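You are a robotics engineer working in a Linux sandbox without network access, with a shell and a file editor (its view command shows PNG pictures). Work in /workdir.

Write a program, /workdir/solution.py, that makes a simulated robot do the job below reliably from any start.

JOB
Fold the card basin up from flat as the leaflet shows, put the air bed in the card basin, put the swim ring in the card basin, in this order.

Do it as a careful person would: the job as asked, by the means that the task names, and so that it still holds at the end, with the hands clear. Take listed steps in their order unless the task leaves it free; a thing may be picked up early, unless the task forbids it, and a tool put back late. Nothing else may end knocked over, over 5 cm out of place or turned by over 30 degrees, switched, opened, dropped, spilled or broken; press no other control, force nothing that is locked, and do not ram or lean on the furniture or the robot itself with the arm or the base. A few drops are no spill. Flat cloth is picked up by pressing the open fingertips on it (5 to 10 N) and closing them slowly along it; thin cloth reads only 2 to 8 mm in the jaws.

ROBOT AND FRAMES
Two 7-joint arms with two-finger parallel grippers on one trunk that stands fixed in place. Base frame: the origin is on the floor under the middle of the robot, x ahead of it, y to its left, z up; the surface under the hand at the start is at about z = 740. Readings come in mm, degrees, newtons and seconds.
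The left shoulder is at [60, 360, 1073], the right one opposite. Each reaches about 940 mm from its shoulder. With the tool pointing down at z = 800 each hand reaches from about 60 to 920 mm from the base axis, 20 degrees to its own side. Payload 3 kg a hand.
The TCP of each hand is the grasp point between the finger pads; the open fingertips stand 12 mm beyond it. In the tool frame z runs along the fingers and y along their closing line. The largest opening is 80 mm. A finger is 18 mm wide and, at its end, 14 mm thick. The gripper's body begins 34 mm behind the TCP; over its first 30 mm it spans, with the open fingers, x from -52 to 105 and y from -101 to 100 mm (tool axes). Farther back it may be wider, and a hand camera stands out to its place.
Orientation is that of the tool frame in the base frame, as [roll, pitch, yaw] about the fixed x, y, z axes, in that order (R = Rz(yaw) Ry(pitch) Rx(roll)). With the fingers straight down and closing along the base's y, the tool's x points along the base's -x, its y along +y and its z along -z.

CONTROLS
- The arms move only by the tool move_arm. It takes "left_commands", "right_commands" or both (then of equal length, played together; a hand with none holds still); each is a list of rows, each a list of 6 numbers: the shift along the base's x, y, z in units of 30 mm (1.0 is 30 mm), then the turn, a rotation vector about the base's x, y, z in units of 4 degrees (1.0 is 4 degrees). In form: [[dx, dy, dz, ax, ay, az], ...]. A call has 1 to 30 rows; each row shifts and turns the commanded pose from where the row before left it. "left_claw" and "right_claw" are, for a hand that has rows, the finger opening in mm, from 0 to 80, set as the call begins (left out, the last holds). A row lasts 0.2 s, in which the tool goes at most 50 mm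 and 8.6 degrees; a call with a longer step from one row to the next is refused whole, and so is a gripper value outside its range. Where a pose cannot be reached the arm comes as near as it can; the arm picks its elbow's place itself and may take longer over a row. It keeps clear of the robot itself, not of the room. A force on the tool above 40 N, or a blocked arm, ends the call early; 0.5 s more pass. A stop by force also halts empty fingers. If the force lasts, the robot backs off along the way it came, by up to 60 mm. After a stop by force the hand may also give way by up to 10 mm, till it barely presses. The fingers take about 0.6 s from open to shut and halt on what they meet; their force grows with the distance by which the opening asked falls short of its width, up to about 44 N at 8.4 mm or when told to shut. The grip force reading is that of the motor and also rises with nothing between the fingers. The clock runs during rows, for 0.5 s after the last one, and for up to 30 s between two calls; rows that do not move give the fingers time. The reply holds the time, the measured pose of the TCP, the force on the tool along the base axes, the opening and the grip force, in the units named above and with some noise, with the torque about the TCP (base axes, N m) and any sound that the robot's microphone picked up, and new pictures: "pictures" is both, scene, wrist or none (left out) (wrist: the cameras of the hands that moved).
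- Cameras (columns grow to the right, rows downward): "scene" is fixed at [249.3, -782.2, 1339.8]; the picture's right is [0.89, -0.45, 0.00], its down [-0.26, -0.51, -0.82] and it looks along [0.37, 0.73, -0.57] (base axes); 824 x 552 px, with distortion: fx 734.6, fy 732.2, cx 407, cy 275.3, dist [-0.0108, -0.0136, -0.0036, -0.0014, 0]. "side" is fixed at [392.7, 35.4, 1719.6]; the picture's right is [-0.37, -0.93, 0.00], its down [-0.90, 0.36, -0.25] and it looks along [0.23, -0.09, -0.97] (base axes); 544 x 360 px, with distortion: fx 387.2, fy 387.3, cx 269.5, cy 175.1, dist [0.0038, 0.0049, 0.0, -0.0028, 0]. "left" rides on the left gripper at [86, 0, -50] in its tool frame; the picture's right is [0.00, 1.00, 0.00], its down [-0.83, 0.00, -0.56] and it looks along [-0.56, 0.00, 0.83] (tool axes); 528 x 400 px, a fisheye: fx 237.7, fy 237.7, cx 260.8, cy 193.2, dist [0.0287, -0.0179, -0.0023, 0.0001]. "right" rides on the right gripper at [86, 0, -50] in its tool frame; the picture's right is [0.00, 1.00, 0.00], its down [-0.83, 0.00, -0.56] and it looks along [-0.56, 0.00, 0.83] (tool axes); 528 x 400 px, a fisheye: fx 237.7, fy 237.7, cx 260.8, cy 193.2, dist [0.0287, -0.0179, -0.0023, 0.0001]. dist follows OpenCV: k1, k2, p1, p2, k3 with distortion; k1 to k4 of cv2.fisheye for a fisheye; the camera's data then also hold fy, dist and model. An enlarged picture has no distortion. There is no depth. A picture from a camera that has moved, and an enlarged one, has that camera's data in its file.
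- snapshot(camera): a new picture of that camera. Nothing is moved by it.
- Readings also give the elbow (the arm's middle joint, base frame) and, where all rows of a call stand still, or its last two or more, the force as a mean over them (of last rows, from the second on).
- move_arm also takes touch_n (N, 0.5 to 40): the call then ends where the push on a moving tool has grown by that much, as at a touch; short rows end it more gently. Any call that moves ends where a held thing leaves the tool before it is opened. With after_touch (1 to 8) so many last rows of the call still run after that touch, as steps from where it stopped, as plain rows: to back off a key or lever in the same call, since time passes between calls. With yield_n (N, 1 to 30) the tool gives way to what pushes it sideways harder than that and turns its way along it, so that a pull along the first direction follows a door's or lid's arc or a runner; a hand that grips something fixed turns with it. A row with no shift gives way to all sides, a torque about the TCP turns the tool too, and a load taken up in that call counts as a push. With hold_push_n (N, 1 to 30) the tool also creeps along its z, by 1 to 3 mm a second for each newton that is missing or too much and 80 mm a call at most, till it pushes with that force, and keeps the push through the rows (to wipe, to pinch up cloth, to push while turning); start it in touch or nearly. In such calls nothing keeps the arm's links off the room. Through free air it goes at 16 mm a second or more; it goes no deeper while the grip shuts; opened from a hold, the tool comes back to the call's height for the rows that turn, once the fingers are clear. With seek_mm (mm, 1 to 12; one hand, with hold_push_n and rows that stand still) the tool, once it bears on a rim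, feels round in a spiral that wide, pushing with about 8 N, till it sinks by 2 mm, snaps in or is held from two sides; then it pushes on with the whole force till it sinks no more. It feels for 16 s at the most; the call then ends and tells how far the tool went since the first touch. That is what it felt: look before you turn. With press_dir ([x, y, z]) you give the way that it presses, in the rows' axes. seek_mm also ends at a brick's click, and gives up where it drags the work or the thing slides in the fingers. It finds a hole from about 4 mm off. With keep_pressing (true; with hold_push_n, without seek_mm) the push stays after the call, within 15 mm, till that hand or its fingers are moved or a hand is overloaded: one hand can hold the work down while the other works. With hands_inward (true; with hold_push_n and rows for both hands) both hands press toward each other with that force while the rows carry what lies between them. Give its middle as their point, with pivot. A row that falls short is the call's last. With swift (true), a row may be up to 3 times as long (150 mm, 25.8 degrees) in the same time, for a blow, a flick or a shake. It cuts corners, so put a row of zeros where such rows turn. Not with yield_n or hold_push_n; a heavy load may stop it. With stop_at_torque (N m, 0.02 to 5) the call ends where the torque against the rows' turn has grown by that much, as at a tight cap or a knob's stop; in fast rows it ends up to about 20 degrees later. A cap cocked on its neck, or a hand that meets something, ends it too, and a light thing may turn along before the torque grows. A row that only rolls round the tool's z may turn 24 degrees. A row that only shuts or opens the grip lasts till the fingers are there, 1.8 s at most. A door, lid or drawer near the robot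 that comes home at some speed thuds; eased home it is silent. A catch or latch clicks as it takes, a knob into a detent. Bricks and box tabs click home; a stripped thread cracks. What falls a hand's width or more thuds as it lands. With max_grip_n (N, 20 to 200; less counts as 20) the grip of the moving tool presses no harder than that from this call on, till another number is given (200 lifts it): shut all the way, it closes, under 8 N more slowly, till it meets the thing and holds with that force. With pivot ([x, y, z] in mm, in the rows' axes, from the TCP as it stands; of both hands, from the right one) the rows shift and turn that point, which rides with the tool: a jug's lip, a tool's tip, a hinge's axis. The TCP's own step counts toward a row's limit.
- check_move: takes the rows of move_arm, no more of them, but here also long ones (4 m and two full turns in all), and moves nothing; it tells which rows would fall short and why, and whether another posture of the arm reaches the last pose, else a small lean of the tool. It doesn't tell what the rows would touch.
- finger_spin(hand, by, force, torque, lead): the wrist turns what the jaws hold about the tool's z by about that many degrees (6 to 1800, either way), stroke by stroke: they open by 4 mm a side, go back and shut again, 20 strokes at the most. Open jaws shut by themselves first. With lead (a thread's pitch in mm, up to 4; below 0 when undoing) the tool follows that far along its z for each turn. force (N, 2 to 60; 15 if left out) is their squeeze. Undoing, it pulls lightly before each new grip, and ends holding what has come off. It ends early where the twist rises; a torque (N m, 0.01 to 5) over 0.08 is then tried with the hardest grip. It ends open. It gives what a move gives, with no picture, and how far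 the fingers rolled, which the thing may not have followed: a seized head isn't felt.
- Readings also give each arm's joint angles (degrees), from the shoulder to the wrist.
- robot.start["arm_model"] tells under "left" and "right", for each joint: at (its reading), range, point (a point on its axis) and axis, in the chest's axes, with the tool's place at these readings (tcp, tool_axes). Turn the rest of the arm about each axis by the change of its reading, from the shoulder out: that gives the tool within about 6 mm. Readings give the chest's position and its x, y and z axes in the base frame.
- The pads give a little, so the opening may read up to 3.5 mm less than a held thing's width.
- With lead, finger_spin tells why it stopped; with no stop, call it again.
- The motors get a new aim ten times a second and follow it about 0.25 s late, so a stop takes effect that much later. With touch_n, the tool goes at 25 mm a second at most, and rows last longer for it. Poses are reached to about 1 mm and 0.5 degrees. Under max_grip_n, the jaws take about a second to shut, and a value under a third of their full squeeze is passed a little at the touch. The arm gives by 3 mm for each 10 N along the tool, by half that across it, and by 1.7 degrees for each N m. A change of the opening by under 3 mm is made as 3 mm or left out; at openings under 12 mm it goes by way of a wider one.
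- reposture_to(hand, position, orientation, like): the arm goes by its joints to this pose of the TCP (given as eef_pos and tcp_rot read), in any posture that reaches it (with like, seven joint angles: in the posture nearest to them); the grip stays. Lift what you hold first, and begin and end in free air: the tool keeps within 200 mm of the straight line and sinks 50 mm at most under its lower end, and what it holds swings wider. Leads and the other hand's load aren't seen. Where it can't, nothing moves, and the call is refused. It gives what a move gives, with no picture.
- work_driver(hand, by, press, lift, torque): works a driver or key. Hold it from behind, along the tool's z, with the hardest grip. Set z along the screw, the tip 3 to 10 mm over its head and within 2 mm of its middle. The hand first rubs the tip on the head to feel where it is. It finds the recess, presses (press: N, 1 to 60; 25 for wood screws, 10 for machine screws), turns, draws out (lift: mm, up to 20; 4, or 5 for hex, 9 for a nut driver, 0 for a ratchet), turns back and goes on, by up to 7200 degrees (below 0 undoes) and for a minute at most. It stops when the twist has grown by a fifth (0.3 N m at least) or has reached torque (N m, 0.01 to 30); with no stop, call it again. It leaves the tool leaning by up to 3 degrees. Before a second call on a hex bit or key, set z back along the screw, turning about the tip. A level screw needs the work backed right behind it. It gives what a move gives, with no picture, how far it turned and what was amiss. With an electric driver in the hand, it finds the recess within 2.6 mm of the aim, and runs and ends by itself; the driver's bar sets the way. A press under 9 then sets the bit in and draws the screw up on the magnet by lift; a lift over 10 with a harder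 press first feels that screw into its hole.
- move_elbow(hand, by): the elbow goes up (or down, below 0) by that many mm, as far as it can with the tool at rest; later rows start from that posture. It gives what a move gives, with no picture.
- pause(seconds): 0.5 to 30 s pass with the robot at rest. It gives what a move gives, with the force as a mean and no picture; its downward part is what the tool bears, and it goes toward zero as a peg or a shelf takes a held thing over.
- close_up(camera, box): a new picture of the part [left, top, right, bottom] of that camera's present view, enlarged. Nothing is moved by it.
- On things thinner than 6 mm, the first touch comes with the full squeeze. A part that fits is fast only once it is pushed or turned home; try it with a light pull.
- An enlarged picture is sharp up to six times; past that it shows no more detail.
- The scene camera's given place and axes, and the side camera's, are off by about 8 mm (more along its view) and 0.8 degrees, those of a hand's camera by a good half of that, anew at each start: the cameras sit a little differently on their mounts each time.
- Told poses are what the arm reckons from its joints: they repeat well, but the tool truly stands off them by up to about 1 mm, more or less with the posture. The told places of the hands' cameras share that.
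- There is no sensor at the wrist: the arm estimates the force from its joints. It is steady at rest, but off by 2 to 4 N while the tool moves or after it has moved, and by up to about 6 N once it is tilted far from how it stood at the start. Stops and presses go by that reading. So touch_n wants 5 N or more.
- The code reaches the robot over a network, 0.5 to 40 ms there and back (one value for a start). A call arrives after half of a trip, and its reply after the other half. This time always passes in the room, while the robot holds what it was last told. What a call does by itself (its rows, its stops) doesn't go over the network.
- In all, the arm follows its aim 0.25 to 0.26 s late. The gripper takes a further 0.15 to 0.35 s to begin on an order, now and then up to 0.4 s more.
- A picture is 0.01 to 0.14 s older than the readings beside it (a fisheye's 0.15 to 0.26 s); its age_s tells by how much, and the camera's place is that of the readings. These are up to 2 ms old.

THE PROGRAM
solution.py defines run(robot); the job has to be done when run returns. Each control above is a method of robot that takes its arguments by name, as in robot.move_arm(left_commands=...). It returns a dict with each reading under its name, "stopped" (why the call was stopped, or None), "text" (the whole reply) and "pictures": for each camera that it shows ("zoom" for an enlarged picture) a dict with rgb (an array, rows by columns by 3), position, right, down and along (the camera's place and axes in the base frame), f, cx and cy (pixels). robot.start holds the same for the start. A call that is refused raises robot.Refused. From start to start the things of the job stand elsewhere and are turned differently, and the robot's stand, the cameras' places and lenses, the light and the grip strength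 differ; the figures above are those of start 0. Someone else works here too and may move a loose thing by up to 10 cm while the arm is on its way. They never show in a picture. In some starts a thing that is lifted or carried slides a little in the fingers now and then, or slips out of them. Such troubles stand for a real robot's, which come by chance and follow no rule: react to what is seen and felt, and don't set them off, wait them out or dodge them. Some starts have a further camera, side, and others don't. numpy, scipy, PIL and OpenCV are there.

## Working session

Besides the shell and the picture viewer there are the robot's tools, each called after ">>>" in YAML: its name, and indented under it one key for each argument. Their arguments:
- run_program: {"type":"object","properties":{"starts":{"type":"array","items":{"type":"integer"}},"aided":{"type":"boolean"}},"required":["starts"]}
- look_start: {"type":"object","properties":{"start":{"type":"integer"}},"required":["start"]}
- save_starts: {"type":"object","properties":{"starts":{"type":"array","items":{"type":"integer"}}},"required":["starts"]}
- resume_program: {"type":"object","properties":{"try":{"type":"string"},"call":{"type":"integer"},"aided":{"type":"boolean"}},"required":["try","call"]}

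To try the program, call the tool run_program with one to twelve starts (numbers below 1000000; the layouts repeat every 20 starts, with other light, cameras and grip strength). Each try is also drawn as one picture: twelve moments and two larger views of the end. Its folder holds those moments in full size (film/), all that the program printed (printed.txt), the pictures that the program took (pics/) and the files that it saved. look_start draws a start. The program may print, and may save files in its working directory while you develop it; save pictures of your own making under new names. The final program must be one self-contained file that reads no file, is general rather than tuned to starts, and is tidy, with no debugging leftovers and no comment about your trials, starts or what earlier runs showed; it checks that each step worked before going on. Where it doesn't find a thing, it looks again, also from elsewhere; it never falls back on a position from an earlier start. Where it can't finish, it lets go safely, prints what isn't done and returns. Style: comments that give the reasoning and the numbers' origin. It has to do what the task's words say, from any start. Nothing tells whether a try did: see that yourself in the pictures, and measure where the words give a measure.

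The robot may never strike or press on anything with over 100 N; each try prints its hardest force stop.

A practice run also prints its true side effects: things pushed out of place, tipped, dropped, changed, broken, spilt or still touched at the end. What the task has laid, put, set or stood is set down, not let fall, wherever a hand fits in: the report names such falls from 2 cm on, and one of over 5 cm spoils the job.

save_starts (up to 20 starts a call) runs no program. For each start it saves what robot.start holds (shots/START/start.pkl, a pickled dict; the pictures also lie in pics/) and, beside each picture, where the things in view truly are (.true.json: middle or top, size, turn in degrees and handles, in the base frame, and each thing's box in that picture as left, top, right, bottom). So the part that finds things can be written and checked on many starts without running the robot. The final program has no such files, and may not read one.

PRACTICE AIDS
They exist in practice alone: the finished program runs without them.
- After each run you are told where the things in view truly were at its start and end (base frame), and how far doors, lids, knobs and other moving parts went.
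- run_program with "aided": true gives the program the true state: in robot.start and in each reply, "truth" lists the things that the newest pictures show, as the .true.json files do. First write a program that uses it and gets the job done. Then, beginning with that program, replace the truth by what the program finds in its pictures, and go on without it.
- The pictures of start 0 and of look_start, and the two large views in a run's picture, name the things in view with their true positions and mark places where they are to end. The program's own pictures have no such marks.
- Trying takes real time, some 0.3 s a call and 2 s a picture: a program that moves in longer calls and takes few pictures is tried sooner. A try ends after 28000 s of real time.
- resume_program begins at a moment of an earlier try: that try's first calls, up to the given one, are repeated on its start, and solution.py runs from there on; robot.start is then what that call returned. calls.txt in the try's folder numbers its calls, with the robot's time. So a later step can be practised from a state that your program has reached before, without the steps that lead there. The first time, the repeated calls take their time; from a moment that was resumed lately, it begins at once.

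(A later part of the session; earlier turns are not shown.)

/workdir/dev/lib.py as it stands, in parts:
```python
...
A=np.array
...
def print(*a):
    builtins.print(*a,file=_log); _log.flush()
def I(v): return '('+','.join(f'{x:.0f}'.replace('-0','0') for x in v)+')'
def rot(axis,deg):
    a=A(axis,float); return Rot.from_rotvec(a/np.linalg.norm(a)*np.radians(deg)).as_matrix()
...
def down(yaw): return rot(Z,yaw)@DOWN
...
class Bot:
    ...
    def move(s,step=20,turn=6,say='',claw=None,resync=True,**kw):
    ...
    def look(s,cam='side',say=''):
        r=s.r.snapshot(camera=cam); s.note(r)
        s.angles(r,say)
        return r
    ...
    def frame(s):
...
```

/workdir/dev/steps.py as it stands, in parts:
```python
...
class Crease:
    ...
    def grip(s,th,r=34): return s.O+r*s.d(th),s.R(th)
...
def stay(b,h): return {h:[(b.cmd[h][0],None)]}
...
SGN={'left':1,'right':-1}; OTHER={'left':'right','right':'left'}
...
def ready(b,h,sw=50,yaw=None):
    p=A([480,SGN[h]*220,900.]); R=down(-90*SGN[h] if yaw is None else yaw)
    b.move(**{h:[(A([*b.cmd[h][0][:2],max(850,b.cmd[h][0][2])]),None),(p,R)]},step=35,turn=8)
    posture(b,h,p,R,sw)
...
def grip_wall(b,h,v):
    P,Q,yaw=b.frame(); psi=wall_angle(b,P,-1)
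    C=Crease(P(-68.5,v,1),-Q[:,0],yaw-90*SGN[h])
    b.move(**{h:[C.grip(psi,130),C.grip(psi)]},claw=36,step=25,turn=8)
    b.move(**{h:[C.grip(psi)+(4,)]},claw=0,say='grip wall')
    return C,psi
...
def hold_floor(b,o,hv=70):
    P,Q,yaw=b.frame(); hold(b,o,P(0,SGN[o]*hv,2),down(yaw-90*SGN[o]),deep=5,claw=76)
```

```bash
cd /workdir && cat >> dev/steps.py <<'E'
class End:
    def __init__(s,P,Q,yaw,eps): s.P,s.Q,s.yaw,s.eps=P,Q,yaw,eps
    def at(s,b,z,lam,k=0):
        # fingertip point k along the closing line (outward +) at (b,z)
        l=np.radians(lam); d=A([np.sin(l),np.cos(l)]); c=A([np.cos(l),-np.sin(l)])
        T=A([b,z])+12*d-k*c
        return s.P(0,s.eps*(101+T[0]),T[1]),rot(s.Q[:,0],-s.eps*lam)@down(s.yaw)
def prop_flap(b,h,tilt=15):
    P,Q,yaw=b.frame(); eps=SGN[h]; o=OTHER[h]; E=End(P,Q,yaw,eps)
    C,psi=grip_wall(b,o,-eps*40); piv=P(0,-eps*101,0); p0,R0=C.grip(psi)
    def tl(a): S=rot(Q[:,0],eps*a); return piv+S@(p0-piv),S@R0
    def corner(a,r,al):
        a=np.radians(a); al=np.radians(al)
        return 202*np.cos(a)-202+r*np.cos(al),202*np.sin(a)+r*np.sin(al)
    b.move(**{o:[tl(a)+(1,) for a in np.linspace(0,tilt,9)[1:]]},say='tilt'); b.look()
    cb,cz=corner(tilt,80,0)
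    b.move(**{h:[E.at(cb+45,cz+60,30,-14),E.at(cb+45,cz,30,-14),E.at(cb,cz,30,-14)+(5,)]},claw=0,step=25,turn=8,say='under'); b.look()
    ks=np.linspace(0,1,11)[1:]
    b.move(**{o:[tl(tilt*(1-k))+(1,) for k in ks],h:[E.at(*corner(tilt*(1-k),80-4*k,30*k),30,-14)+(1,) for k in ks]},say='lower'); b.look()
    b.move(**{o:[(p0,R0,3)]},claw=36); b.move(**{o:[C.grip(psi,90)]}); b.look()
    return E
def sweep(b,h,E):
    o=OTHER[h]; H=stay(b,o)
    arc=lambda r,a: (r*np.cos(np.radians(a)),r*np.sin(np.radians(a)))
    b.move(**{h:[E.at(*arc(74,a),32,-14)+(1,) for a in (35,40,45,50)]},**H,say='up'); b.look()
    b.move(**{h:[E.at(*arc(70,65),35,-34)+(3,)]},**H,claw={h:40},say='open'); b.look()
    for bb in (10,-10,-26,-42):
        b.move(**{h:[E.at(bb,60 if bb<0 else 64,35,-34)+(3,)]},**H,say=f'in {bb}'); b.look()
    for lam in (24,12,0):
        b.move(**{h:[E.at(2,28,lam,20)+(4,)]},**H,say=f'lean {lam}'); b.look()
def shut(b,h,E):
    o=OTHER[h]
    b.move(**{o:[(b.cmd[o][0]+70*Z,None)]}); b.look()
    b.move(**{h:[E.at(2,28,0,20)+(1,)]},claw=24,say='24'); b.look()
    b.move(**{h:[E.at(2,9,0,20)+(5,)]},say='down'); b.look()
    b.move(**{h:[E.at(2,9,0,20)+(1,)]},claw=0,say='shut'); print(b.last[h+'_grip_force']); b.look()
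    b.move(**{h:[E.at(2,9,0,20)+(3,)]},claw=30,say='open'); b.look()
E
cat > solution.py <<'E'
import sys; sys.path.insert(0,'/workdir/dev')
from steps import *
def run(robot):
    b=Bot(robot)
    try: go(b)
    except Abort: b.look('scene','ABORT')
def go(b):
    b.look('side')
    ready(b,'left',0,0)
    E=prop_flap(b,'left')
    hold_floor(b,'right',55); b.look()
    sweep(b,'left',E)
    shut(b,'left',E)
    b.move(left=[(b.cmd['left'][0]+80*Z,None)],step=25)
    ready(b,'right'); ready(b,'left'); b.look(); b.look('scene')
E
```

```text
(no output)
```

>>> resume_program:
  try: "runs/036_start11"
  call: 109
  aided: true

```text
start 11: the program ran to its end; ended at 304 s after 52 calls; force stops 0; side effects: none; picture: runs/037_start11/film.png
truly, at the start (base frame, mm): card basin middle [484.0, 42.0, 741.0], turned -94.0 degrees; air bed middle [462.0, -224.0, 749.0], turned -39.0 degrees; card basin top [488.0, 42.0, 742.0], turned -94.0 degrees; swim ring middle [461.0, 389.0, 749.0], turned -113.0 degrees; card basin right back ear middle [566.0, -92.0, 741.0], turned to 0.0 degrees (shut 90.0, open 0.0); card basin leaflet middle [730.0, 42.0, 873.0], turned -107.0 degrees; card basin right inner wall middle [473.0, -133.0, 741.0], turned to 0.0 degrees (shut 90.0, open 0.0); card basin right wall top middle [474.0, -108.0, 741.0], turned to 0.0 degrees (shut 90.0, open 0.0); card basin right outer wall middle [476.0, -82.0, 741.0], turned to 0.0 degrees (shut 90.0, open 0.0); card basin left inner wall middle [496.0, 218.0, 741.0], turned to 0.0 degrees (shut 90.0, open 0.0); card basin left wall top middle [494.0, 192.0, 741.0], turned to 0.0 degrees (shut 90.0, open 0.0); card basin back wall middle [576.0, 36.0, 741.0],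 turned to -0.0 degrees (shut 90.0, open 0.0); card basin left outer wall middle [493.0, 167.0, 741.0], turned to 0.0 degrees (shut 90.0, open 0.0); card basin left back ear middle [583.0, 165.0, 741.0], turned to 0.0 degrees (shut 90.0, open 0.0); card basin left front ear middle [403.0, 177.0, 741.0], turned to 0.0 degrees (shut 90.0, open 0.0); card basin right front ear middle [385.0, -80.0, 741.0], turned to 0.0 degrees (shut 90.0, open 0.0)
truly, at the end (base frame, mm): card basin middle [406.0, -12.0, 741.0], turned 90.0 degrees; air bed middle [469.0, -240.0, 749.0], turned -53.0 degrees; card basin top [402.0, -12.0, 742.0], turned 90.0 degrees; swim ring middle [461.0, 389.0, 749.0], turned -113.0 degrees; card basin left front ear middle [459.0, -118.0, 775.0], turned to 76.2 degrees (shut 90.0, open 0.0); card basin right inner wall middle [407.0, 163.0, 752.0], turned to 0.7 degrees (shut 90.0, open 0.0); card basin left inner wall middle [405.0, -188.0, 743.0], turned to 0.4 degrees (shut 90.0, open 0.0); card basin right front ear middle [460.0, 93.0, 775.0], turned to 76.2 degrees (shut 90.0, open 0.0); card basin left wall top middle [406.0, -162.0, 742.0], turned to 1.2 degrees (shut 90.0, open 0.0); card basin right wall top middle [406.0, 138.0, 748.0], turned to 0.5 degrees (shut 90.0, open 0.0); card basin left outer wall middle [406.0, -136.0, 741.0], turned to 0.9 degrees (shut 90.0, open 0.0); card basin right outer wall middle [406.0, 112.0, 744.0], turned to 7.8 degrees (shut 90.0, open 0.0); card basin left back ear middle [358.0, -117.0, 771.0], turned to 76.9 degrees (shut 90.0, open 0.0); card basin right back ear middle [359.0, 93.0, 771.0], turned to 77.3 degrees (shut 90.0, open 0.0); card basin front wall middle [486.0, -12.0, 762.0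], turned to 60.8 degrees (shut 90.0, open 0.0); card basin back wall middle [330.0, -12.0, 763.0], turned to 71.3 degrees (shut 90.0, open 0.0)
truly, parts that move: card basin right back ear turns from 90 (shut) to 0 (open) degrees: 0 at the start, 0 to 152 on the way, 77.3 at the end; card basin right inner wall turns from 90 (shut) to 0 (open) degrees: 0 at the start, 0 to 11 on the way, 0.7 at the end; card basin right wall top turns from 90 (shut) to 0 (open) degrees: 0 at the start, 0 to 11.6 on the way, 0.5 at the end; card basin right outer wall turns from 90 (shut) to 0 (open) degrees: 0 at the start, 0 to 27.2 on the way, 7.8 at the end; card basin left inner wall turns from 90 (shut) to 0 (open) degrees: 0 at the start, 0 to 0.4 on the way, 0.4 at the end; card basin left wall top turns from 90 (shut) to 0 (open) degrees: 0 at the start, 0 to 1.3 on the way, 1.2 at the end; card basin back wall turns from 90 (shut) to 0 (open) degrees: -0 at the start, -0 to 81.1 on the way, 71.3 at the end; card basin left outer wall turns from 90 (shut) to 0 (open) degrees: 0 at the start, 0 to 14.3 on the way, 0.9 at the end
```

```bash
cd /workdir && ./pl 260 | sed -e 's/ l[bf]e=[0-9]*//g'; tail -2 $(ls -d runs/*/ | tail -1)calls.txt | tr '\n' ';'
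```

```text
      [409, 23, 741] yaw 90 bw=71 fw=61 rbe=78 rfe=77
   like left (21,0,-2,148,0,32,18) 0.0
[257.9] grip wall r: p(330,-17,773) F(-1,1,-1) w2 s36(144,-99,45) 
[260] tilt r: p(329,-28,788) F(-1,0,1) w2 s36(148,-120,34) 
      [409, 20, 768] yaw 90 tilt 15 bw=71 fw=61 low=14 lwt=1 rbe=78 rfe=77
[263.1] under l: p(410,218,796) e(1,2,1) F(1,7,2) w0 s1(153,82,28) 
      [408, 17, 766] yaw 90 tilt 14 bw=71 fw=61 low=14 lwt=1 rbe=78 rfe=77 row=2
[265.7] lower l: p(409,208,782) F(0,3,0) w0 s2(152,86,26) r: p(329,-18,774) F(-2,-2,0) w2 s35(144,-99,44) 
      [408, 22, 741] yaw 90 bw=71 fw=61 low=1 lwt=1 rbe=78 rfe=77 riw=11 row=27 rwt=12
      [406, -15, 741] yaw 90 bw=71 fw=61 low=1 lwt=1 rbe=77 rfe=76 riw=1 row=8
[273.1] hold H(-2,-3,15) 
      [406, -15, 741] yaw 90 bw=71 fw=61 low=1 lwt=1 rbe=77 rfe=76 riw=1 row=8
[274.5] up l: p(409,189,800) F(0,1,0) w0 s2(152,86,28) H(-2,-3,15) 
      [406, -15, 741] yaw 90 bw=71 fw=61 low=1 lwt=1 rbe=77 rfe=76 riw=1 row=8
[275.7] open l: p(409,188,794) F(-1,1,0) w40 s2(152,89,31) H(-2,-3,15) 
      [406, -15, 741] yaw 90 bw=71 fw=61 low=1 lwt=1 rbe=77 rfe=76 riw=1 row=8
[276.8] in 10 l: p(408,169,794) F(-1,1,0) w40 s2(151,91,30) H(-2,-2,15) 
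      [406, -15, 741] yaw 90 bw=71 fw=61 low=1 lwt=1 rbe=77 rfe=76 riw=1 row=8
[278] in -10 l: p(408,149,790) F(-1,1,0) w40 s3(149,93,28) H(-2,-2,15) 
      [406, -15, 741] yaw 90 bw=71 fw=61 low=1 lwt=1 rbe=77 rfe=76 riw=1 row=8
[279.2] in -26 l: p(409,133,791) F(-1,1,0) w40 s3(148,95,27) H(-2,-2,15) 
      [406, -15, 741] yaw 90 bw=71 fw=61 low=1 lwt=1 rbe=77 rfe=76 riw=1 row=8
[280.4] in -42 l: p(408,117,790) F(-2,1,0) w40 s4(146,96,26) H(-2,-2,15) 
      [406, -15, 741] yaw 90 bw=71 fw=61 low=1 lwt=1 rbe=77 rfe=76 riw=1 row=8
[281.8] lean 24 l: p(408,113,787) F(-1,0,0) w40 s4(146,85,15) H(-2,-2,15) 
      [406, -15, 741] yaw 90 bw=71 fw=61 low=1 lwt=1 rbe=77 rfe=76 riw=1 row=8
[283.2] lean 12 l: p(409,110,784) F(1,0,0) w40 s1(148,56,10) H(-2,-3,16) 
      [406, -15, 741] yaw 90 bw=71 fw=61 low=1 lwt=1 rbe=77 rfe=76 riw=1 row=8
[284.6] lean 0 l: p(409,107,780) F(0,0,0) w40 s-7(148,27,14) H(-2,-2,14) 
      [406, -15, 741] yaw 90 bw=71 fw=61 low=1 lwt=1 rbe=77 rfe=76 riw=1 row=8
[287.2] 24 l: p(409,106,780) F(-1,1,0) w24 s-7(148,27,14) 
      [406, -15, 741] yaw 90 bw=71 fw=61 low=1 lwt=1 rbe=77 rfe=76 riw=1 row=8
[288.8] down l: p(409,106,761) F(-1,0,1) w24 s-6(146,30,12) 
      [406, -15, 741] yaw 90 bw=71 fw=61 low=1 lwt=1 rbe=77 rfe=76 riw=1 row=8
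[290.2] shut l: p(409,106,761) F(-1,0,1) w0 s-6(146,30,12) 
26.4
      [406, -15, 741] yaw 90 bw=71 fw=61 low=1 lwt=1 rbe=77 rfe=76 riw=1 row=8
[291.7] open l: p(409,106,761) F(0,0,1) w30 s-6(146,30,12) 
      [406, -12, 741] yaw 90 bw=71 fw=61 low=1 lwt=1 rbe=77 rfe=76 riw=1 row=8
   like right (-73,50,89,143,-63,58,-28) 0.0
   like left (-73,50,89,143,-63,59,-28) 0.0
      [406, -12, 741] yaw 90 bw=71 fw=61 low=1 lwt=1 rbe=77 rfe=76 riw=1 row=8
160 303.6 s snapshot;161 303.7 s snapshot;
```

```bash
cd /workdir && cat > tmp/k3.py <<'E'
import sys; sys.path.insert(0,'/workdir/dev')
import os; os.chdir('/workdir/tmp')
from steps import *
import builtins
for x,y in ((410,20),(410,-20),(513,60),(513,-100)):
    P=lambda u,v,z: A([x+u,y+v,740+z]); E=End(P,np.eye(3),0,1)
    for a in ((115,130,30,-14),(70,70,30,-14),(10,64,35,-34),(-42,60,35,-34),(2,28,17,20),(2,9,0,20)):
        p,R=E.at(*a)
        builtins.print(x,y,I(p),*[I(q)+f'{e:.0f}' for q,e in [kin.ik('left',p,R,sw,A([-30,40,50,130,-60*np.sign(sw),40,-10.])) for sw in(-15,60,75)]])
E
python3 tmp/k3.py
```

```text
410 20 (410,254,873) (-61,-16,73,159,72,47,-49)0 (-98,60,81,160,-61,35,41)0 (-100,75,80,159,-73,48,47)0
410 20 (410,209,813) (80,17,-59,154,88,42,-57)0 (-80,63,65,154,-79,28,55)0 (-86,77,68,154,-87,41,58)0
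410 20 (410,166,794) (71,21,-46,150,97,45,-62)0 (-70,65,59,150,-85,20,62)0 (-77,78,62,150,-92,33,63)0
410 20 (410,114,790) (73,23,-41,147,102,43,-58)0 (-59,67,58,146,-93,19,75)0 (-67,80,62,146,-98,32,73)0
410 20 (410,107,785) (79,24,-38,145,85,27,-35)0 (-54,65,66,144,-92,39,84)0 (-60,78,70,145,-98,52,83)0
410 20 (410,103,761) (77,29,-31,143,52,18,-1)0 (-44,65,67,139,-89,57,90)0 (-49,79,72,140,-96,70,90)0
410 -20 (410,214,873) (-58,-15,77,158,76,45,-46)0 (-90,60,79,159,-66,33,49)0 (-92,75,79,158,-76,46,55)0
410 -20 (410,169,813) (82,18,-55,152,91,40,-54)0 (-72,63,65,152,-84,26,65)0 (-79,77,68,152,-91,40,66)0
410 -20 (410,126,794) (74,22,-43,148,100,43,-58)0 (-62,66,58,147,-91,19,72)0 (-70,79,62,147,-96,32,71)0
410 -20 (410,74,790) (75,24,-38,143,104,41,-55)0 (-52,68,58,142,-96,18,84)0 (-59,80,63,143,-101,31,81)0
410 -20 (410,67,785) (80,26,-35,141,83,26,-30)0 (-47,65,66,141,-91,39,89)0 (-53,79,70,141,-98,52,88)0
410 -20 (410,63,761) (78,30,-30,139,47,20,6)0 (-37,66,67,135,-87,57,93)0 (-42,79,72,135,-95,70,92)0
513 60 (513,294,873) (63,17,-61,141,64,52,-49)0 (-87,62,78,142,-51,41,30)0 (-90,77,80,141,-65,53,38)0
513 60 (513,249,813) (49,24,-40,138,75,46,-53)0 (-76,65,67,140,-62,33,39)0 (-81,79,71,138,-74,46,44)0
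513 60 (513,206,794) (47,27,-34,136,83,48,-57)0 (-68,67,62,138,-61,26,39)0 (-75,81,67,136,-75,38,46)0
513 60 (513,154,790) (51,29,-32,134,87,46,-53)0 (-60,68,61,135,-67,23,48)0 (-67,82,66,134,-80,36,54)0
513 60 (513,147,785) (58,29,-31,133,70,31,-33)0 (-55,67,66,132,-79,41,66)0 (-60,80,71,132,-88,54,67)0
513 60 (513,143,761) (58,33,-27,132,40,23,-3)0 (-46,67,66,127,-84,58,75)0 (-51,80,73,127,-93,70,75)0
513 -100 (513,134,873) (74,19,-52,137,73,44,-36)0 (-63,63,74,138,-62,33,55)0 (-67,77,79,136,-75,46,60)0
513 -100 (513,89,813) (62,28,-34,131,83,40,-40)0 (-51,67,65,132,-72,28,63)0 (-57,81,70,131,-83,41,66)0
513 -100 (513,46,794) (60,32,-29,126,91,42,-44)0 (-43,70,60,127,-74,21,65)0 (-50,83,66,126,-85,33,68)0
513 -100 (513,-6,790) (62,35,-26,121,92,39,-40)0 (-35,72,59,122,-76,21,71)0 (-41,84,66,121,-87,33,73)0
513 -100 (513,-13,785) (65,36,-25,119,64,30,-12)0 (-30,70,64,118,-78,42,79)0 (-35,82,72,117,-88,53,80)0
513 -100 (513,-17,761) (64,41,-23,115,30,30,20)0 (-20,70,64,110,-78,60,82)0 (-25,83,73,110,-89,71,84)0
```

```bash
cd /workdir && python3 - <<'E'
s=open('dev/steps.py').read()
s=s.replace("grip_wall(b,o,-eps*40)","grip_wall(b,o,-eps*65)")
s=s.replace("    b.move(**{o:[(p0,R0,3)]},claw=36); b.move(**{o:[C.grip(psi,90)]}); b.look()\n","")
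s=s.replace("""    b.move(**{o:[(b.cmd[o][0]+70*Z,None)]}); b.look()
    b.move(**{h:[E.at(2,28,0,20)+(1,)]},claw=24""","""    b.move(**{o:[b.cmd[o]+(3,)]},claw=30); b.move(**{o:[(b.cmd[o][0]-70*b.cmd[o][1][:,2]-10*E.eps*Y,None)]}); b.look()
    b.move(**{h:[E.at(2,28,0,20)+(1,)]},claw=24""")
open('dev/steps.py','w').write(s)
E
sed -i "s/ready(b,'left',0,0)/ready(b,'left',70,0)/; /hold_floor/d" solution.py
cat > pl <<'E'
#!/bin/bash
d=$(ls -d runs/*/ | tail -1); sed -e 's/stopped in row \([0-9]*\) ([a-z]* hand): the force on the tool changed by as much.*/TOUCH \1/' -e 's/ [a-z]*=-\?[01]\b//g' -e 's/ e(-\?[01],-\?[01],-\?[01])//g' -e 's/\.0\([],]\| \)/\1/g' -e 's/ tilt 0//' -e 's/[lr]: p([^)]*) \(e([^)]*) \)\?F(\([^)]*\)) w\(7[67]\|2\) s[^ ]*/H(\2)/' -e 's/^  */  /' $d/log.txt | uniq | cut -c1-${1:-200}
E
```

```text
(no output)
```

>>> resume_program:
  try: "runs/036_start11"
  call: 109
  aided: true

```text
start 11: the program ran to its end; ended at 294 s after 47 calls; force stops 0; side effects: none; picture: runs/038_start11/film.png
truly, at the start (base frame, mm): card basin middle [484.0, 42.0, 741.0], turned -94.0 degrees; air bed middle [462.0, -224.0, 749.0], turned -39.0 degrees; card basin top [488.0, 42.0, 742.0], turned -94.0 degrees; swim ring middle [461.0, 389.0, 749.0], turned -113.0 degrees; card basin right back ear middle [566.0, -92.0, 741.0], turned to 0.0 degrees (shut 90.0, open 0.0); card basin leaflet middle [730.0, 42.0, 873.0], turned -107.0 degrees; card basin right inner wall middle [473.0, -133.0, 741.0], turned to 0.0 degrees (shut 90.0, open 0.0); card basin right wall top middle [474.0, -108.0, 741.0], turned to 0.0 degrees (shut 90.0, open 0.0); card basin right outer wall middle [476.0, -82.0, 741.0], turned to 0.0 degrees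 (shut 90.0, open 0.0); card basin left inner wall middle [496.0, 218.0, 741.0], turned to 0.0 degrees (shut 90.0, open 0.0); card basin left wall top middle [494.0, 192.0, 741.0], turned to 0.0 degrees (shut 90.0, open 0.0); card basin back wall middle [576.0, 36.0, 741.0], turned to -0.0 degrees (shut 90.0, open 0.0); card basin left outer wall middle [493.0, 167.0, 741.0], turned to 0.0 degrees (shut 90.0, open 0.0); card basin left back ear middle [583.0, 165.0, 741.0], turned to 0.0 degrees (shut 90.0, open 0.0); card basin left front ear middle [403.0, 177.0, 741.0], turned to 0.0 degrees (shut 90.0, open 0.0); card basin right front ear middle [385.0, -80.0, 741.0], turned to 0.0 degrees (shut 90.0, open 0.0)
truly, at the end (base frame, mm): card basin middle [409.0, 32.0, 741.0], turned 90.0 degrees; air bed middle [462.0, -224.0, 749.0], turned -39.0 degrees; card basin top [405.0, 32.0, 742.0], turned 90.0 degrees; swim ring middle [461.0, 389.0, 749.0], turned -113.0 degrees; card basin right front ear middle [494.0, 100.0, 757.0], turned to 172.0 degrees (shut 90.0, open 0.0); card basin left inner wall middle [408.0, -144.0, 743.0], turned to 0.1 degrees (shut 90.0, open 0.0); card basin left front ear middle [479.0, -74.0, 778.0], turned to 75.8 degrees (shut 90.0, open 0.0); card basin right outer wall middle [409.0, 110.0, 747.0], turned to 164.4 degrees (shut 90.0, open 0.0); card basin left wall top middle [408.0, -119.0, 742.0], turned to 1.2 degrees (shut 90.0, open 0.0); card basin right wall top middle [409.0, 85.0, 753.0], turned to 35.5 degrees (shut 90.0, open 0.0); card basin left outer wall middle [409.0, -93.0, 741.0], turned to 0.9 degrees (shut 90.0, open 0.0); card basin right inner wall middle [409.0, 60.0, 748.0], turned to -9.3 degrees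 (shut 90.0, open 0.0); card basin left back ear middle [338.0, -74.0, 778.0], turned to 76.5 degrees (shut 90.0, open 0.0); card basin front wall middle [497.0, 31.0, 754.0], turned to 34.2 degrees (shut 90.0, open 0.0); card basin right back ear middle [325.0, 100.0, 757.0], turned to 172.0 degrees (shut 90.0, open 0.0); card basin back wall middle [321.0, 32.0, 754.0], turned to 34.3 degrees (shut 90.0, open 0.0)
truly, parts that move: card basin right back ear turns from 90 (shut) to 0 (open) degrees: 0 at the start, 0 to 172 on the way, 172 at the end; card basin right inner wall turns from 90 (shut) to 0 (open) degrees: 0 at the start, -17.1 to 13.1 on the way, -9.3 at the end; card basin right wall top turns from 90 (shut) to 0 (open) degrees: 0 at the start, 0 to 83.2 on the way, 35.5 at the end; card basin right outer wall turns from 90 (shut) to 0 (open) degrees: 0 at the start, 0 to 166 on the way, 164.4 at the end; card basin left inner wall turns from 90 (shut) to 0 (open) degrees: 0 at the start, 0 to 0.1 on the way, 0.1 at the end; card basin left wall top turns from 90 (shut) to 0 (open) degrees: 0 at the start, 0 to 1.2 on the way, 1.2 at the end; card basin back wall turns from 90 (shut) to 0 (open) degrees: -0 at the start, -0 to 71.1 on the way, 34.3 at the end; card basin left outer wall turns from 90 (shut) to 0 (open) degrees: 0 at the start, 0 to 14 on the way, 0.9 at the end
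```

```bash
cd /workdir && ./pl 260 | sed -e 's/ l[bf]e=[0-9]*//g'; tail -2 $(ls -d runs/*/ | tail -1)calls.txt | tr '\n' ';'
```

```text
  [409, 23, 741] yaw 90 bw=71 fw=61 rbe=78 rfe=77
  like left (-73,69,92,141,-76,75,67) 0.0
[256] grip wall H(0,0,0) 
[258.2] tilt H(0,2,-1) 
  [408, 20, 768] yaw 90 tilt 15 bw=71 fw=61 low=14 rbe=78 rfe=77
[261.1] under l: p(410,218,796) e(1,2,1) F(0,6,2) w0 s79(153,-92,44) 
  [408, 17, 765] yaw 90 tilt 14 bw=71 fw=61 low=14 rbe=78 rfe=77 row=3
[263.7] lower l: p(409,208,782) F(0,3,2) w0 s80(152,-95,43) H(0,-3,0) 
  [408, 23, 741] yaw 90 bw=71 fw=61 rbe=78 rfe=77 riw=13 row=25 rwt=14
[265.1] up l: p(409,190,800) F(-1,2,0) w0 s82(152,-93,44) H(0,-1,-1) 
  [408, 23, 741] yaw 90 bw=71 fw=61 rbe=78 rfe=77 riw=11 row=42 rwt=13
[266.3] open l: p(409,189,794) F(-1,1,0) w40 s79(152,-92,38) H(0,0,-1) 
  [408, 23, 741] yaw 90 bw=71 fw=61 rbe=79 rfe=77 riw=4 row=62 rwt=6
[267.5] in 10 l: p(408,169,795) F(-2,1,0) w40 s80(151,-94,38) H(0,0,-1) 
  [408, 23, 741] yaw 90 bw=71 fw=59 rbe=86 rfe=84 riw=4 row=80 rwt=5
[268.7] in -10 l: p(409,149,790) F(0,2,2) w40 s79(149,-96,36) H(-1,0,-1) 
  [408, 23, 741] yaw 90 bw=71 fw=59 rbe=116 rfe=107 riw=3 row=99 rwt=5
[269.9] in -26 l: p(409,133,791) F(0,2,0) w40 s80(148,-98,36) H(-1,-2,-1) 
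  [408, 23, 741] yaw 90 bw=71 fw=59 rbe=143 rfe=129 riw=3 row=112 rwt=6
[271] in -42 l: p(409,117,790) F(-1,3,0) w40 s76(147,-98,33) H(-1,-2,-1) 
  [409, 22, 741] yaw 90 bw=71 fw=58 rbe=154 rfe=138 riw=9 row=119 rwt=12
[272.4] lean 24 l: p(409,113,790) e(0,0,3) F(0,0,6) w40 s72(146,-98,41) H(-1,0,-2) 
  [409, 22, 741] yaw 90 bw=70 fw=58 rbe=161 rfe=146 riw=12 row=122 rwt=22
[273.8] lean 12 l: p(409,108,787) e(0,-1,3) F(-1,1,6) w40 s68(144,-94,51) H(0,-1,-2) 
  [409, 23, 741] yaw 90 bw=70 fw=58 rbe=167 rfe=162 riw=8 row=124 rwt=57
[275.2] lean 0 l: p(409,105,786) e(0,-1,6) F(-2,0,13) w40 s63(141,-88,60) H(-1,-1,-2) 
  [409, 23, 741] yaw 90 bw=70 fw=58 rbe=172 rfe=170 riw=2 row=125 rwt=83
  [409, 27, 741] yaw 90 bw=60 fw=57 rbe=172 rfe=172 riw=3 row=132 rwt=78
[279.3] 24 l: p(409,106,782) e(0,0,2) F(0,-1,4) w24 s63(141,-89,60) 
  [409, 37, 741] yaw 90 bw=59 fw=56 rbe=172 rfe=172 riw=3 row=132 rwt=78
[280.8] down l: p(409,101,772) e(0,-5,12) F(1,-9,26) w26 s64(141,-91,59) 
  [409, 37, 741] yaw 90 bw=47 fw=45 rbe=172 rfe=171 riw=-17 row=145 rwt=79
[282] shut l: p(409,105,765) e(0,-1,4) F(2,-2,10) w0 s63(140,-91,60) 
26.1
  [409, 47, 741] yaw 90 bw=30 fw=30 rbe=172 rfe=172 riw=-10 row=166 rwt=34
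[284.8] open l: p(409,105,766) e(0,-1,5) F(1,0,1) w30 s63(140,-90,60) 
  [409, 32, 741] yaw 90 bw=31 fw=30 rbe=172 rfe=172 riw=-10 row=165 rwt=34
  like right (-73,50,89,143,-63,58,-28) 0.0
  like left (-73,50,89,143,-63,59,-28) 0.0
  [409, 32, 741] yaw 90 bw=34 fw=34 rbe=172 rfe=172 riw=-9 row=164 rwt=36
155 294.1 s snapshot;156 294.1 s snapshot;
```

```bash
cd /workdir && python3 - <<'E'
s=open('dev/steps.py').read()
i=s.index("def prop_flap")
s=s[:i]+'''def e2(a): return A([np.cos(np.radians(a)),np.sin(np.radians(a))])
def flap_point(tilt,t1,dr,r):
    return A([-202,0])+202*e2(tilt)+e2(tilt+90)+47*e2(tilt+t1)+5*e2(tilt+(t1+dr)/2)+r*e2(tilt+dr)
def end_wall(b,h,hh=10,fine=True,err=0,errz=0,psi_hold=None):
    P,Q,yaw=b.frame(); eps=SGN[h]; o=OTHER[h]; E=End(lambda u,v,z:P(u,v+eps*err,z+errz),Q,yaw,eps)
    C,psi=grip_wall(b,o,-eps*65); piv=P(0,-eps*101,0); p0,R0=C.grip(psi)
    def tl(a): S=rot(Q[:,0],eps*a); return piv+S@(p0-piv),S@R0
    def edge(tilt,t1,dr,lam,k=-14): return E.at(*(flap_point(tilt,t1,dr,45.6)-hh*e2(107-lam)),lam,k)
    def face(t1,dr,lam): return E.at(*(flap_point(0,t1,dr,45.6-hh)+e2(dr-90)),lam,-34)
    def go(say,**kw):
        if o not in kw: kw.update(stay(b,o))
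        b.move(**kw,say=say)
        if fine: b.look()
    b.move(**{o:[tl(a)+(1,) for a in np.linspace(0,15,9)[1:]]},say='tilt'); b.look()
    p,R=edge(15,0,0,40); out=eps*Q[:,1]
    go('under',**{h:[(p+35*out+50*Z,R),(p+35*out,R),(p,R,5)]},claw={h:0},step=25,turn=8)
    T=[(12,6,13,38),(9,12,27,35),(6,19,42,30),(3,26,57,23),(0,33,73,15)]
    go('lower1',**{o:[tl(t[0])+(2,) for t in T[:2]],h:[edge(*t)+(2,) for t in T[:2]]})
    go('lower2',**{o:[tl(t[0])+(2,) for t in T[2:]],h:[edge(*t)+(2,) for t in T[2:]]})
    go('curl',**{h:[edge(0,38,88,5)+(3,),edge(0,42,100,0)+(3,)]})
    go('open',**{h:[b.cmd[h]+(3,)]},claw={h:40})
    go('135',**{h:[face(54,135,10)+(3,)]})
    go('150',**{h:[face(58,150,20)+(3,)]})
    go('170',**{h:[face(62,166,25)+(3,)]})
    go('O',**{h:[E.at(16,30,22,20)+(3,)]})
    go('lean',**{h:[E.at(17,28,10,20)+(3,)]})
    go('upright',**{h:[E.at(17,27,0,20)+(3,)]})
    go('24',**{h:[b.cmd[h]+(1,)]},claw={h:24})
    go('down',**{h:[E.at(-2.5,9,0)+(5,)]})
    go('shut',**{h:[b.cmd[h]+(1,)]},claw={h:0}); print(b.last[h+'_grip_force'])
    go('open',**{h:[b.cmd[h]+(3,)]},claw={h:30,o:30})
    b.move(**{k:[(b.cmd[k][0]-70*b.cmd[k][1][:,2],None)] for k in (h,o)})
'''
open('dev/steps.py','w').write(s)
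E
cat > solution.py <<'E'
import sys; sys.path.insert(0,'/workdir/dev')
from steps import *
def run(robot):
    b=Bot(robot)
    try: go(b)
    except Abort: b.look('scene','ABORT')
def go(b):
    b.look('side')
    ready(b,'left',70,0)
    end_wall(b,'left')
    ready(b,'right'); ready(b,'left'); b.look(); b.look('scene')
E
```

```text
(no output)
```

>>> resume_program:
  try: "runs/036_start11"
  call: 109
  aided: true

```text
start 11: the program ran to its end; ended at 277 s after 33 calls; force stops 1, the hardest at 46 N; side effects: card pool back is still touched; card pool right roll is still touched; card pool right inner is still touched; picture: runs/039_start11/film.png
truly, at the start (base frame, mm): card basin middle [484.0, 42.0, 741.0], turned -94.0 degrees; air bed middle [462.0, -224.0, 749.0], turned -39.0 degrees; card basin top [488.0, 42.0, 742.0], turned -94.0 degrees; swim ring middle [461.0, 389.0, 749.0], turned -113.0 degrees; card basin right back ear middle [566.0, -92.0, 741.0], turned to 0.0 degrees (shut 90.0, open 0.0); card basin leaflet middle [730.0, 42.0, 873.0], turned -107.0 degrees; card basin right inner wall middle [473.0, -133.0, 741.0], turned to 0.0 degrees (shut 90.0, open 0.0); card basin right wall top middle [474.0, -108.0, 741.0], turned to 0.0 degrees (shut 90.0, open 0.0); card basin right outer wall middle [476.0, -82.0, 741.0], turned to 0.0 degrees (shut 90.0, open 0.0); card basin left inner wall middle [496.0, 218.0, 741.0], turned to 0.0 degrees (shut 90.0, open 0.0); card basin left wall top middle [494.0, 192.0, 741.0], turned to 0.0 degrees (shut 90.0, open 0.0); card basin back wall middle [576.0, 36.0, 741.0], turned to -0.0 degrees (shut 90.0, open 0.0); card basin left outer wall middle [493.0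, 167.0, 741.0], turned to 0.0 degrees (shut 90.0, open 0.0); card basin left back ear middle [583.0, 165.0, 741.0], turned to 0.0 degrees (shut 90.0, open 0.0); card basin left front ear middle [403.0, 177.0, 741.0], turned to 0.0 degrees (shut 90.0, open 0.0); card basin right front ear middle [385.0, -80.0, 741.0], turned to 0.0 degrees (shut 90.0, open 0.0)
truly, at the end (base frame, mm): card basin middle [410.0, 26.0, 741.0], turned 91.0 degrees; air bed middle [462.0, -224.0, 749.0], turned -39.0 degrees; card basin top [406.0, 26.0, 742.0], turned 91.0 degrees; swim ring middle [461.0, 389.0, 749.0], turned -113.0 degrees; card basin right wall top middle [409.0, 96.0, 779.0], turned to 45.4 degrees (shut 90.0, open 0.0); card basin right outer wall middle [409.0, 113.0, 760.0], turned to 126.6 degrees (shut 90.0, open 0.0); card basin right inner wall middle [409.0, 71.0, 780.0], turned to 5.4 degrees (shut 90.0, open 0.0); card basin left back ear middle [361.0, -80.0, 772.0], turned to 77.1 degrees (shut 90.0, open 0.0); card basin back wall middle [332.0, 25.0, 763.0], turned to 68.4 degrees (shut 90.0, open 0.0); card basin right back ear middle [340.0, 94.0, 765.0], turned to 164.6 degrees (shut 90.0, open 0.0); card basin right front ear middle [481.0, 97.0, 766.0], turned to 156.8 degrees (shut 90.0, open 0.0); card basin left outer wall middle [411.0, -99.0, 741.0], turned to 1.0 degrees (shut 90.0, open 0.0); card basin left wall top middle [411.0, -124.0, 742.0], turned to 1.0 degrees (shut 90.0, open 0.0); card basin front wall middle [492.0, 27.0, 760.0], turned to 53.6 degrees (shut 90.0, open 0.0); card basin left inner wall middle [411.0, -150.0, 743.0], turned to 0.3 degrees (shut 90.0, open 0.0); card basin left front ear middle [468.0, -79.0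, 776.0], turned to 76.4 degrees (shut 90.0, open 0.0)
truly, parts that move: card basin right back ear turns from 90 (shut) to 0 (open) degrees: 0 at the start, 0 to 172 on the way, 164.6 at the end; card basin right inner wall turns from 90 (shut) to 0 (open) degrees: 0 at the start, 0 to 11.7 on the way, 5.4 at the end; card basin right wall top turns from 90 (shut) to 0 (open) degrees: 0 at the start, 0 to 52.1 on the way, 45.4 at the end; card basin right outer wall turns from 90 (shut) to 0 (open) degrees: 0 at the start, 0 to 128.5 on the way, 126.6 at the end; card basin left inner wall turns from 90 (shut) to 0 (open) degrees: 0 at the start, 0 to 0.3 on the way, 0.3 at the end; card basin left wall top turns from 90 (shut) to 0 (open) degrees: 0 at the start, 0 to 1 on the way, 1 at the end; card basin back wall turns from 90 (shut) to 0 (open) degrees: -0 at the start, -0 to 71.3 on the way, 68.4 at the end; card basin left outer wall turns from 90 (shut) to 0 (open) degrees: 0 at the start, 0 to 14.2 on the way, 1 at the end
```

```bash
cd /workdir && ./pl 260 | sed -e 's/ l[bf]e=[0-9]*//g'; tail -2 $(ls -d runs/*/ | tail -1)calls.txt | tr '\n' ';'
```

```text
  [409, 23, 741] yaw 90 bw=71 fw=61 rbe=78 rfe=77
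  like left (-73,69,92,141,-76,75,67) 0.0
[256] grip wall H(0,0,2) 
[258.1] tilt H(0,2,-1) 
  [408, 19, 767] yaw 90 tilt 15 bw=71 fw=61 low=14 rbe=78 rfe=77
[261.1] under l: p(410,226,809) F(-1,1,0) w0 s80(154,-82,38) H(0,2,1) 
  [408, 19, 767] yaw 90 tilt 15 bw=71 fw=61 low=14 rbe=78 rfe=77
[262.5] lower1 l: p(409,222,811) F(0,2,-2) w0 s77(154,-84,40) H(0,0,0) 
  [408, 21, 757] yaw 90 tilt 9 bw=71 fw=61 low=9 rbe=78 rfe=77 riw=6 row=11 rwt=6
[264.3] lower2 l: p(409,197,812) F(0,1,0) w0 s68(153,-89,50) H(-1,0,-1) 
  [408, 23, 741] yaw 90 bw=71 fw=61 rbe=78 rfe=77 riw=9 row=42 rwt=10
[266.1] curl l: p(409,170,825) F(0,2,2) w0 s62(149,-83,62) H(-2,0,0) 
  [408, 22, 741] yaw 90 bw=71 fw=61 rbe=78 rfe=77 riw=12 row=58 rwt=12
[267.7] open l: p(409,170,825) F(-1,1,0) w40 s62(149,-84,62) H(-1,0,0) 
  [408, 23, 741] yaw 90 bw=71 fw=60 rbe=83 rfe=80 riw=11 row=73 rwt=16
[268.8] 135 l: p(409,162,816) F(0,1,2) w40 s67(150,-88,55) H(-1,0,0) 
  [408, 23, 741] yaw 90 bw=71 fw=59 rbe=87 rfe=86 riw=6 row=84 rwt=11
[270] 150 l: p(409,153,805) F(1,1,2) w40 s71(150,-93,46) H(-2,-2,0) 
  [408, 23, 741] yaw 90 bw=71 fw=59 rbe=99 rfe=98 riw=5 row=93 rwt=10
[271.2] 170 l: p(409,145,794) F(-1,2,0) w40 s73(149,-96,42) H(-2,-1,0) 
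  [408, 23, 741] yaw 90 bw=71 fw=59 rbe=127 rfe=114 riw=5 row=103 rwt=10
[272.4] O l: p(409,126,789) F(0,4,0) w40 s74(147,-97,45) H(-2,-2,1) 
  [409, 21, 741] yaw 89 bw=71 fw=58 rbe=158 rfe=140 riw=6 row=120 rwt=14
[273.6] lean l: p(409,121,789) e(0,-3,5) F(-1,-1,12) w40 s69(145,-93,54) H(-2,0,-1) 
  [409, 22, 741] yaw 90 bw=70 fw=58 rbe=166 rfe=153 riw=7 row=124 rwt=38
[274.7] upright l: p(409,116,790) e(0,-5,11) F(-1,-3,26) w41 s66(143,-90,62) H(-5,0,-2) 
  [409, 22, 741] yaw 90 bw=69 fw=57 rbe=172 rfe=160 riw=3 row=128 rwt=50
[275.9] 24 l: p(408,113,791) e(0,-8,12) F(0,-11,27) w26 s66(143,-90,62) H(-2,7,-4) 
  [409, 26, 741] yaw 90 bw=69 fw=54 rbe=172 rfe=159 riw=2 row=127 rwt=52
[277.1] down l: p(409,111,792) e(0,-10,31) F(0,0,6) w24 s66(143,-90,61) H(-1,-1,0) stopped in row 3 (left hand): the force on the tool passed its limit at 46 N (the readings are from after the stop); the commanded pose is now the measured one
  ABORT [410, 26, 741] yaw 91 bw=68 fw=54 rbe=165 rfe=157 riw=5 row=127 rwt=45
141 277.1 s move_arm;142 277.1 s snapshot;
```

```bash
cd /workdir && python3 - <<'E'
s=open('dev/steps.py').read()
i=s.index("def end_wall")
s=s[:i]+'''def end_wall(b,h,fine=True,err=0,errz=0,dwell=6,W=50,TILT=10):
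    P,Q,yaw=b.frame(); eps=SGN[h]; o=OTHER[h]; E=End(lambda u,v,z:P(u,v+eps*err,z+errz),Q,yaw,eps)
    C,psi=grip_wall(b,o,-eps*65); piv=P(0,-eps*101,0); p0,R0=C.grip(psi)
    def tl(a): S=rot(Q[:,0],eps*a); return piv+S@(p0-piv),S@R0
    def pad(tilt,t1,dr,lam,depth=16,gap=1): return E.at(*(flap_point(tilt,t1,dr,45.6)-depth*e2(90-lam)+gap*e2(-lam)),lam,W/2)
    def grip(t1,dr,r=25): return E.at(*flap_point(0,t1,dr,r),90-dr)
    def go(say,**kw):
        if o not in kw: kw.update(stay(b,o))
        b.move(**kw,say=say)
        if fine: b.look()
    b.move(**{o:[tl(a)+(1,) for a in np.linspace(0,TILT,7)[1:]]},say='tilt'); b.look()
    go('under',**{h:[pad(TILT,0,0,35,-40,5),pad(TILT,0,0,35,16,5),pad(TILT,0,0,35)+(2,)]},claw={h:W},step=20,turn=8)
    T=[(7,7,13,35),(4,15,30,33),(0,30,48,28)]
    go('lower',**{o:[tl(t[0])+(3,) for t in T],h:[pad(*t)+(3,) for t in T]+[grip(50,65)+(3,)]})
    go('grip',**{h:[b.cmd[h]+(1,)]},claw={h:0})
    go('h1',**{h:[grip(60,75)+(2,),grip(70,88)+(2,)]})
    go('fold',**{h:[grip(t1,dr)+(2,) for t1,dr in((60,92),(50,96),(40,100),(30,105),(20,110),(10,115))]})
    if dwell: b.r.pause(seconds=dwell)
    go('relax',**{h:[grip(20,100)+(3,),grip(28,88)+(3,)]})
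    go('release',**{h:[b.cmd[h]+(3,)]},claw={h:40})
    go('away',**{h:[grip(28,88,60),E.at(70,85,20,-34),E.at(65,64,35,-34)]})
    for bb,z in((35,67),(10,67),(-10,65)): go(f'in {bb}',**{h:[E.at(bb,z,35,-34)+(4,)]})
    go('O',**{h:[E.at(12,32,33,20)+(4,)]})
    go('lean',**{h:[E.at(13,30,17,20)+(4,)]})
    go('upright',**{h:[E.at(17,27,0,20)+(4,)]})
    go('24',**{h:[b.cmd[h]+(1,)]},claw={h:24})
    go('down',**{h:[E.at(-2.5,9,0)+(5,)]})
    go('shut',**{h:[b.cmd[h]+(1,)]},claw={h:0}); print(b.last[h+'_grip_force'])
    go('open',**{h:[b.cmd[h]+(3,)]},claw={h:30,o:30})
    b.move(**{k:[(b.cmd[k][0]-70*b.cmd[k][1][:,2],None)] for k in (h,o)})
'''
open('dev/steps.py','w').write(s)
E
```

```text
(no output)
```

>>> resume_program:
  try: "runs/036_start11"
  call: 109
  aided: true

```text
start 11: the program ran to its end; ended at 289 s after 36 calls; force stops 1, the hardest at 50 N; side effects: card pool back is still touched; card pool right inner is still touched; picture: runs/040_start11/film.png
truly, at the start (base frame, mm): card basin middle [484.0, 42.0, 741.0], turned -94.0 degrees; air bed middle [462.0, -224.0, 749.0], turned -39.0 degrees; card basin top [488.0, 42.0, 742.0], turned -94.0 degrees; swim ring middle [461.0, 389.0, 749.0], turned -113.0 degrees; card basin right back ear middle [566.0, -92.0, 741.0], turned to 0.0 degrees (shut 90.0, open 0.0); card basin leaflet middle [730.0, 42.0, 873.0], turned -107.0 degrees; card basin right inner wall middle [473.0, -133.0, 741.0], turned to 0.0 degrees (shut 90.0, open 0.0); card basin right wall top middle [474.0, -108.0, 741.0], turned to 0.0 degrees (shut 90.0, open 0.0); card basin right outer wall middle [476.0, -82.0, 741.0], turned to 0.0 degrees (shut 90.0, open 0.0); card basin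 left inner wall middle [496.0, 218.0, 741.0], turned to 0.0 degrees (shut 90.0, open 0.0); card basin left wall top middle [494.0, 192.0, 741.0], turned to 0.0 degrees (shut 90.0, open 0.0); card basin back wall middle [576.0, 36.0, 741.0], turned to -0.0 degrees (shut 90.0, open 0.0); card basin left outer wall middle [493.0, 167.0, 741.0], turned to 0.0 degrees (shut 90.0, open 0.0); card basin left back ear middle [583.0, 165.0, 741.0], turned to 0.0 degrees (shut 90.0, open 0.0); card basin left front ear middle [403.0, 177.0, 741.0], turned to 0.0 degrees (shut 90.0, open 0.0); card basin right front ear middle [385.0, -80.0, 741.0], turned to 0.0 degrees (shut 90.0, open 0.0)
truly, at the end (base frame, mm): card basin middle [409.0, 21.0, 741.0], turned 89.0 degrees; air bed middle [462.0, -224.0, 749.0], turned -39.0 degrees; card basin top [405.0, 21.0, 742.0], turned 89.0 degrees; swim ring middle [461.0, 389.0, 749.0], turned -113.0 degrees; card basin right wall top middle [410.0, 118.0, 790.0], turned to 14.7 degrees (shut 90.0, open 0.0); card basin right inner wall middle [410.0, 94.0, 793.0], turned to 69.4 degrees (shut 90.0, open 0.0); card basin right outer wall middle [410.0, 120.0, 765.0], turned to 94.4 degrees (shut 90.0, open 0.0); card basin left back ear middle [362.0, -83.0, 771.0], turned to 77.2 degrees (shut 90.0, open 0.0); card basin right back ear middle [362.0, 107.0, 770.0], turned to 116.6 degrees (shut 90.0, open 0.0); card basin right front ear middle [464.0, 101.0, 770.0], turned to 128.0 degrees (shut 90.0, open 0.0); card basin back wall middle [334.0, 22.0, 764.0], turned to 74.1 degrees (shut 90.0, open 0.0); card basin left outer wall middle [408.0, -103.0, 742.0], turned to 0.9 degrees (shut 90.0, open 0.0); card basin left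 wall top middle [408.0, -129.0, 742.0], turned to 0.9 degrees (shut 90.0, open 0.0); card basin front wall middle [486.0, 21.0, 763.0], turned to 70.0 degrees (shut 90.0, open 0.0); card basin left front ear middle [457.0, -85.0, 772.0], turned to 76.5 degrees (shut 90.0, open 0.0); card basin left inner wall middle [408.0, -154.0, 743.0], turned to 0.3 degrees (shut 90.0, open 0.0)
truly, parts that move: card basin right back ear turns from 90 (shut) to 0 (open) degrees: 0 at the start, 0 to 122.8 on the way, 116.6 at the end; card basin right inner wall turns from 90 (shut) to 0 (open) degrees: 0 at the start, 0 to 83.2 on the way, 69.4 at the end; card basin right wall top turns from 90 (shut) to 0 (open) degrees: 0 at the start, 0 to 22.5 on the way, 14.7 at the end; card basin right outer wall turns from 90 (shut) to 0 (open) degrees: 0 at the start, 0 to 94.4 on the way, 94.4 at the end; card basin left inner wall turns from 90 (shut) to 0 (open) degrees: 0 at the start, 0 to 0.3 on the way, 0.3 at the end; card basin left wall top turns from 90 (shut) to 0 (open) degrees: 0 at the start, 0 to 1 on the way, 0.9 at the end; card basin back wall turns from 90 (shut) to 0 (open) degrees: -0 at the start, -0 to 75.3 on the way, 74.1 at the end; card basin left outer wall turns from 90 (shut) to 0 (open) degrees: 0 at the start, 0 to 9.1 on the way, 0.9 at the end
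```

```bash
cd /workdir && ./pl 260 | sed -e 's/ l[bf]e=[0-9]*//g'; tail -2 $(ls -d runs/*/ | tail -1)calls.txt | tr '\n' ';'
```

```text
  [409, 23, 741] yaw 90 bw=71 fw=61 rbe=78 rfe=77
  like left (-73,69,92,141,-76,75,67) 0.0
[255.9] grip wall H(-1,1,0) 
[257.6] tilt H(-2,0,0) 
  [408, 21, 759] yaw 90 tilt 10 bw=71 fw=61 low=9 rbe=78 rfe=77
[260.2] under l: p(409,194,803) F(-1,1,-1) w50 s81(153,-90,40) H(-1,0,0) 
  [408, 21, 759] yaw 90 tilt 10 bw=71 fw=61 low=9 rbe=78 rfe=77
[263.2] lower l: p(409,173,814) F(-1,2,-2) w50 s77(152,-92,47) H(0,0,0) 
  [408, 23, 742] yaw 90 tilt 1 bw=72 fw=61 rbe=78 rfe=77 riw=8 row=32 rwt=9
[264.6] grip H(-1,2,-1) r: p(329,-42,773) F(0,-1,-1) w2 s35(147,-102,44) 
  [408, 22, 741] yaw 90 bw=71 fw=61 rbe=78 rfe=77 riw=8 row=48 rwt=9
[266] h1 H(-1,2,2) r: p(329,-42,773) F(0,0,-1) w2 s35(147,-102,44) 
  [408, 22, 741] yaw 90 bw=71 fw=60 rbe=81 rfe=77 riw=10 row=68 rwt=11
[269] fold H(0,0,2) r: p(329,-42,773) F(0,0,-1) w2 s35(147,-102,44) 
  [408, 22, 741] yaw 90 bw=71 fw=60 rbe=78 rfe=77 riw=82 row=11 rwt=22
[277.3] relax H(1,1,1) r: p(329,-42,773) F(0,-2,0) w2 s35(147,-102,44) 
  [408, 22, 741] yaw 90 bw=71 fw=60 rbe=78 rfe=77 riw=50 row=27 rwt=11
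[278.9] release l: p(408,170,804) F(0,0,0) w40 s66(148,-89,62) H(0,0,0) 
  [408, 23, 741] yaw 90 bw=71 fw=60 rbe=78 rfe=77 riw=47 row=28 rwt=9
[281.3] away l: p(410,224,794) F(0,0,0) w40 s82(153,-89,43) H(0,0,-1) 
  [408, 23, 741] yaw 90 bw=71 fw=60 rbe=78 rfe=77 riw=47 row=28 rwt=9
[282.6] in 35 l: p(409,194,797) F(0,0,1) w40 s79(152,-91,38) H(-1,-1,-1) 
  [408, 23, 741] yaw 90 bw=71 fw=60 rbe=78 rfe=77 riw=61 row=31 rwt=13
[284] in 10 l: p(409,169,798) F(-1,2,0) w40 s79(151,-94,38) H(0,-1,-1) 
  [408, 23, 741] yaw 90 bw=71 fw=60 rbe=78 rfe=77 riw=73 row=45 rwt=16
[285.4] in -10 l: p(409,150,796) F(0,2,1) w40 s81(150,-96,38) H(-1,-2,-2) 
  [408, 22, 741] yaw 90 bw=71 fw=62 rbe=80 rfe=91 riw=78 row=60 rwt=18
[286.8] O l: p(409,127,794) F(-1,2,6) w40 s77(148,-97,36) H(0,-1,0) 
  [408, 22, 741] yaw 90 bw=72 fw=66 rbe=111 rfe=123 riw=74 row=84 rwt=18
[288.2] lean l: p(409,119,797) e(0,-2,10) F(-2,-1,25) w41 s71(147,-95,48) H(4,-1,1) 
  [408, 22, 741] yaw 90 bw=75 fw=72 rbe=123 rfe=136 riw=74 row=92 rwt=16
[289.4] upright l: p(409,114,802) e(0,-7,23) F(2,-2,7) w40 s68(146,-91,53) H(-2,0,-3) stopped in row 4 (left hand): the force on the tool passed its limit at 50 N (the readings are from after the stop); the commanded pose is now the measured one
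  ABORT [409, 21, 741] yaw 89 bw=74 fw=70 rbe=117 rfe=128 riw=69 row=94 rwt=15
144 289.4 s move_arm;145 289.4 s snapshot;
```

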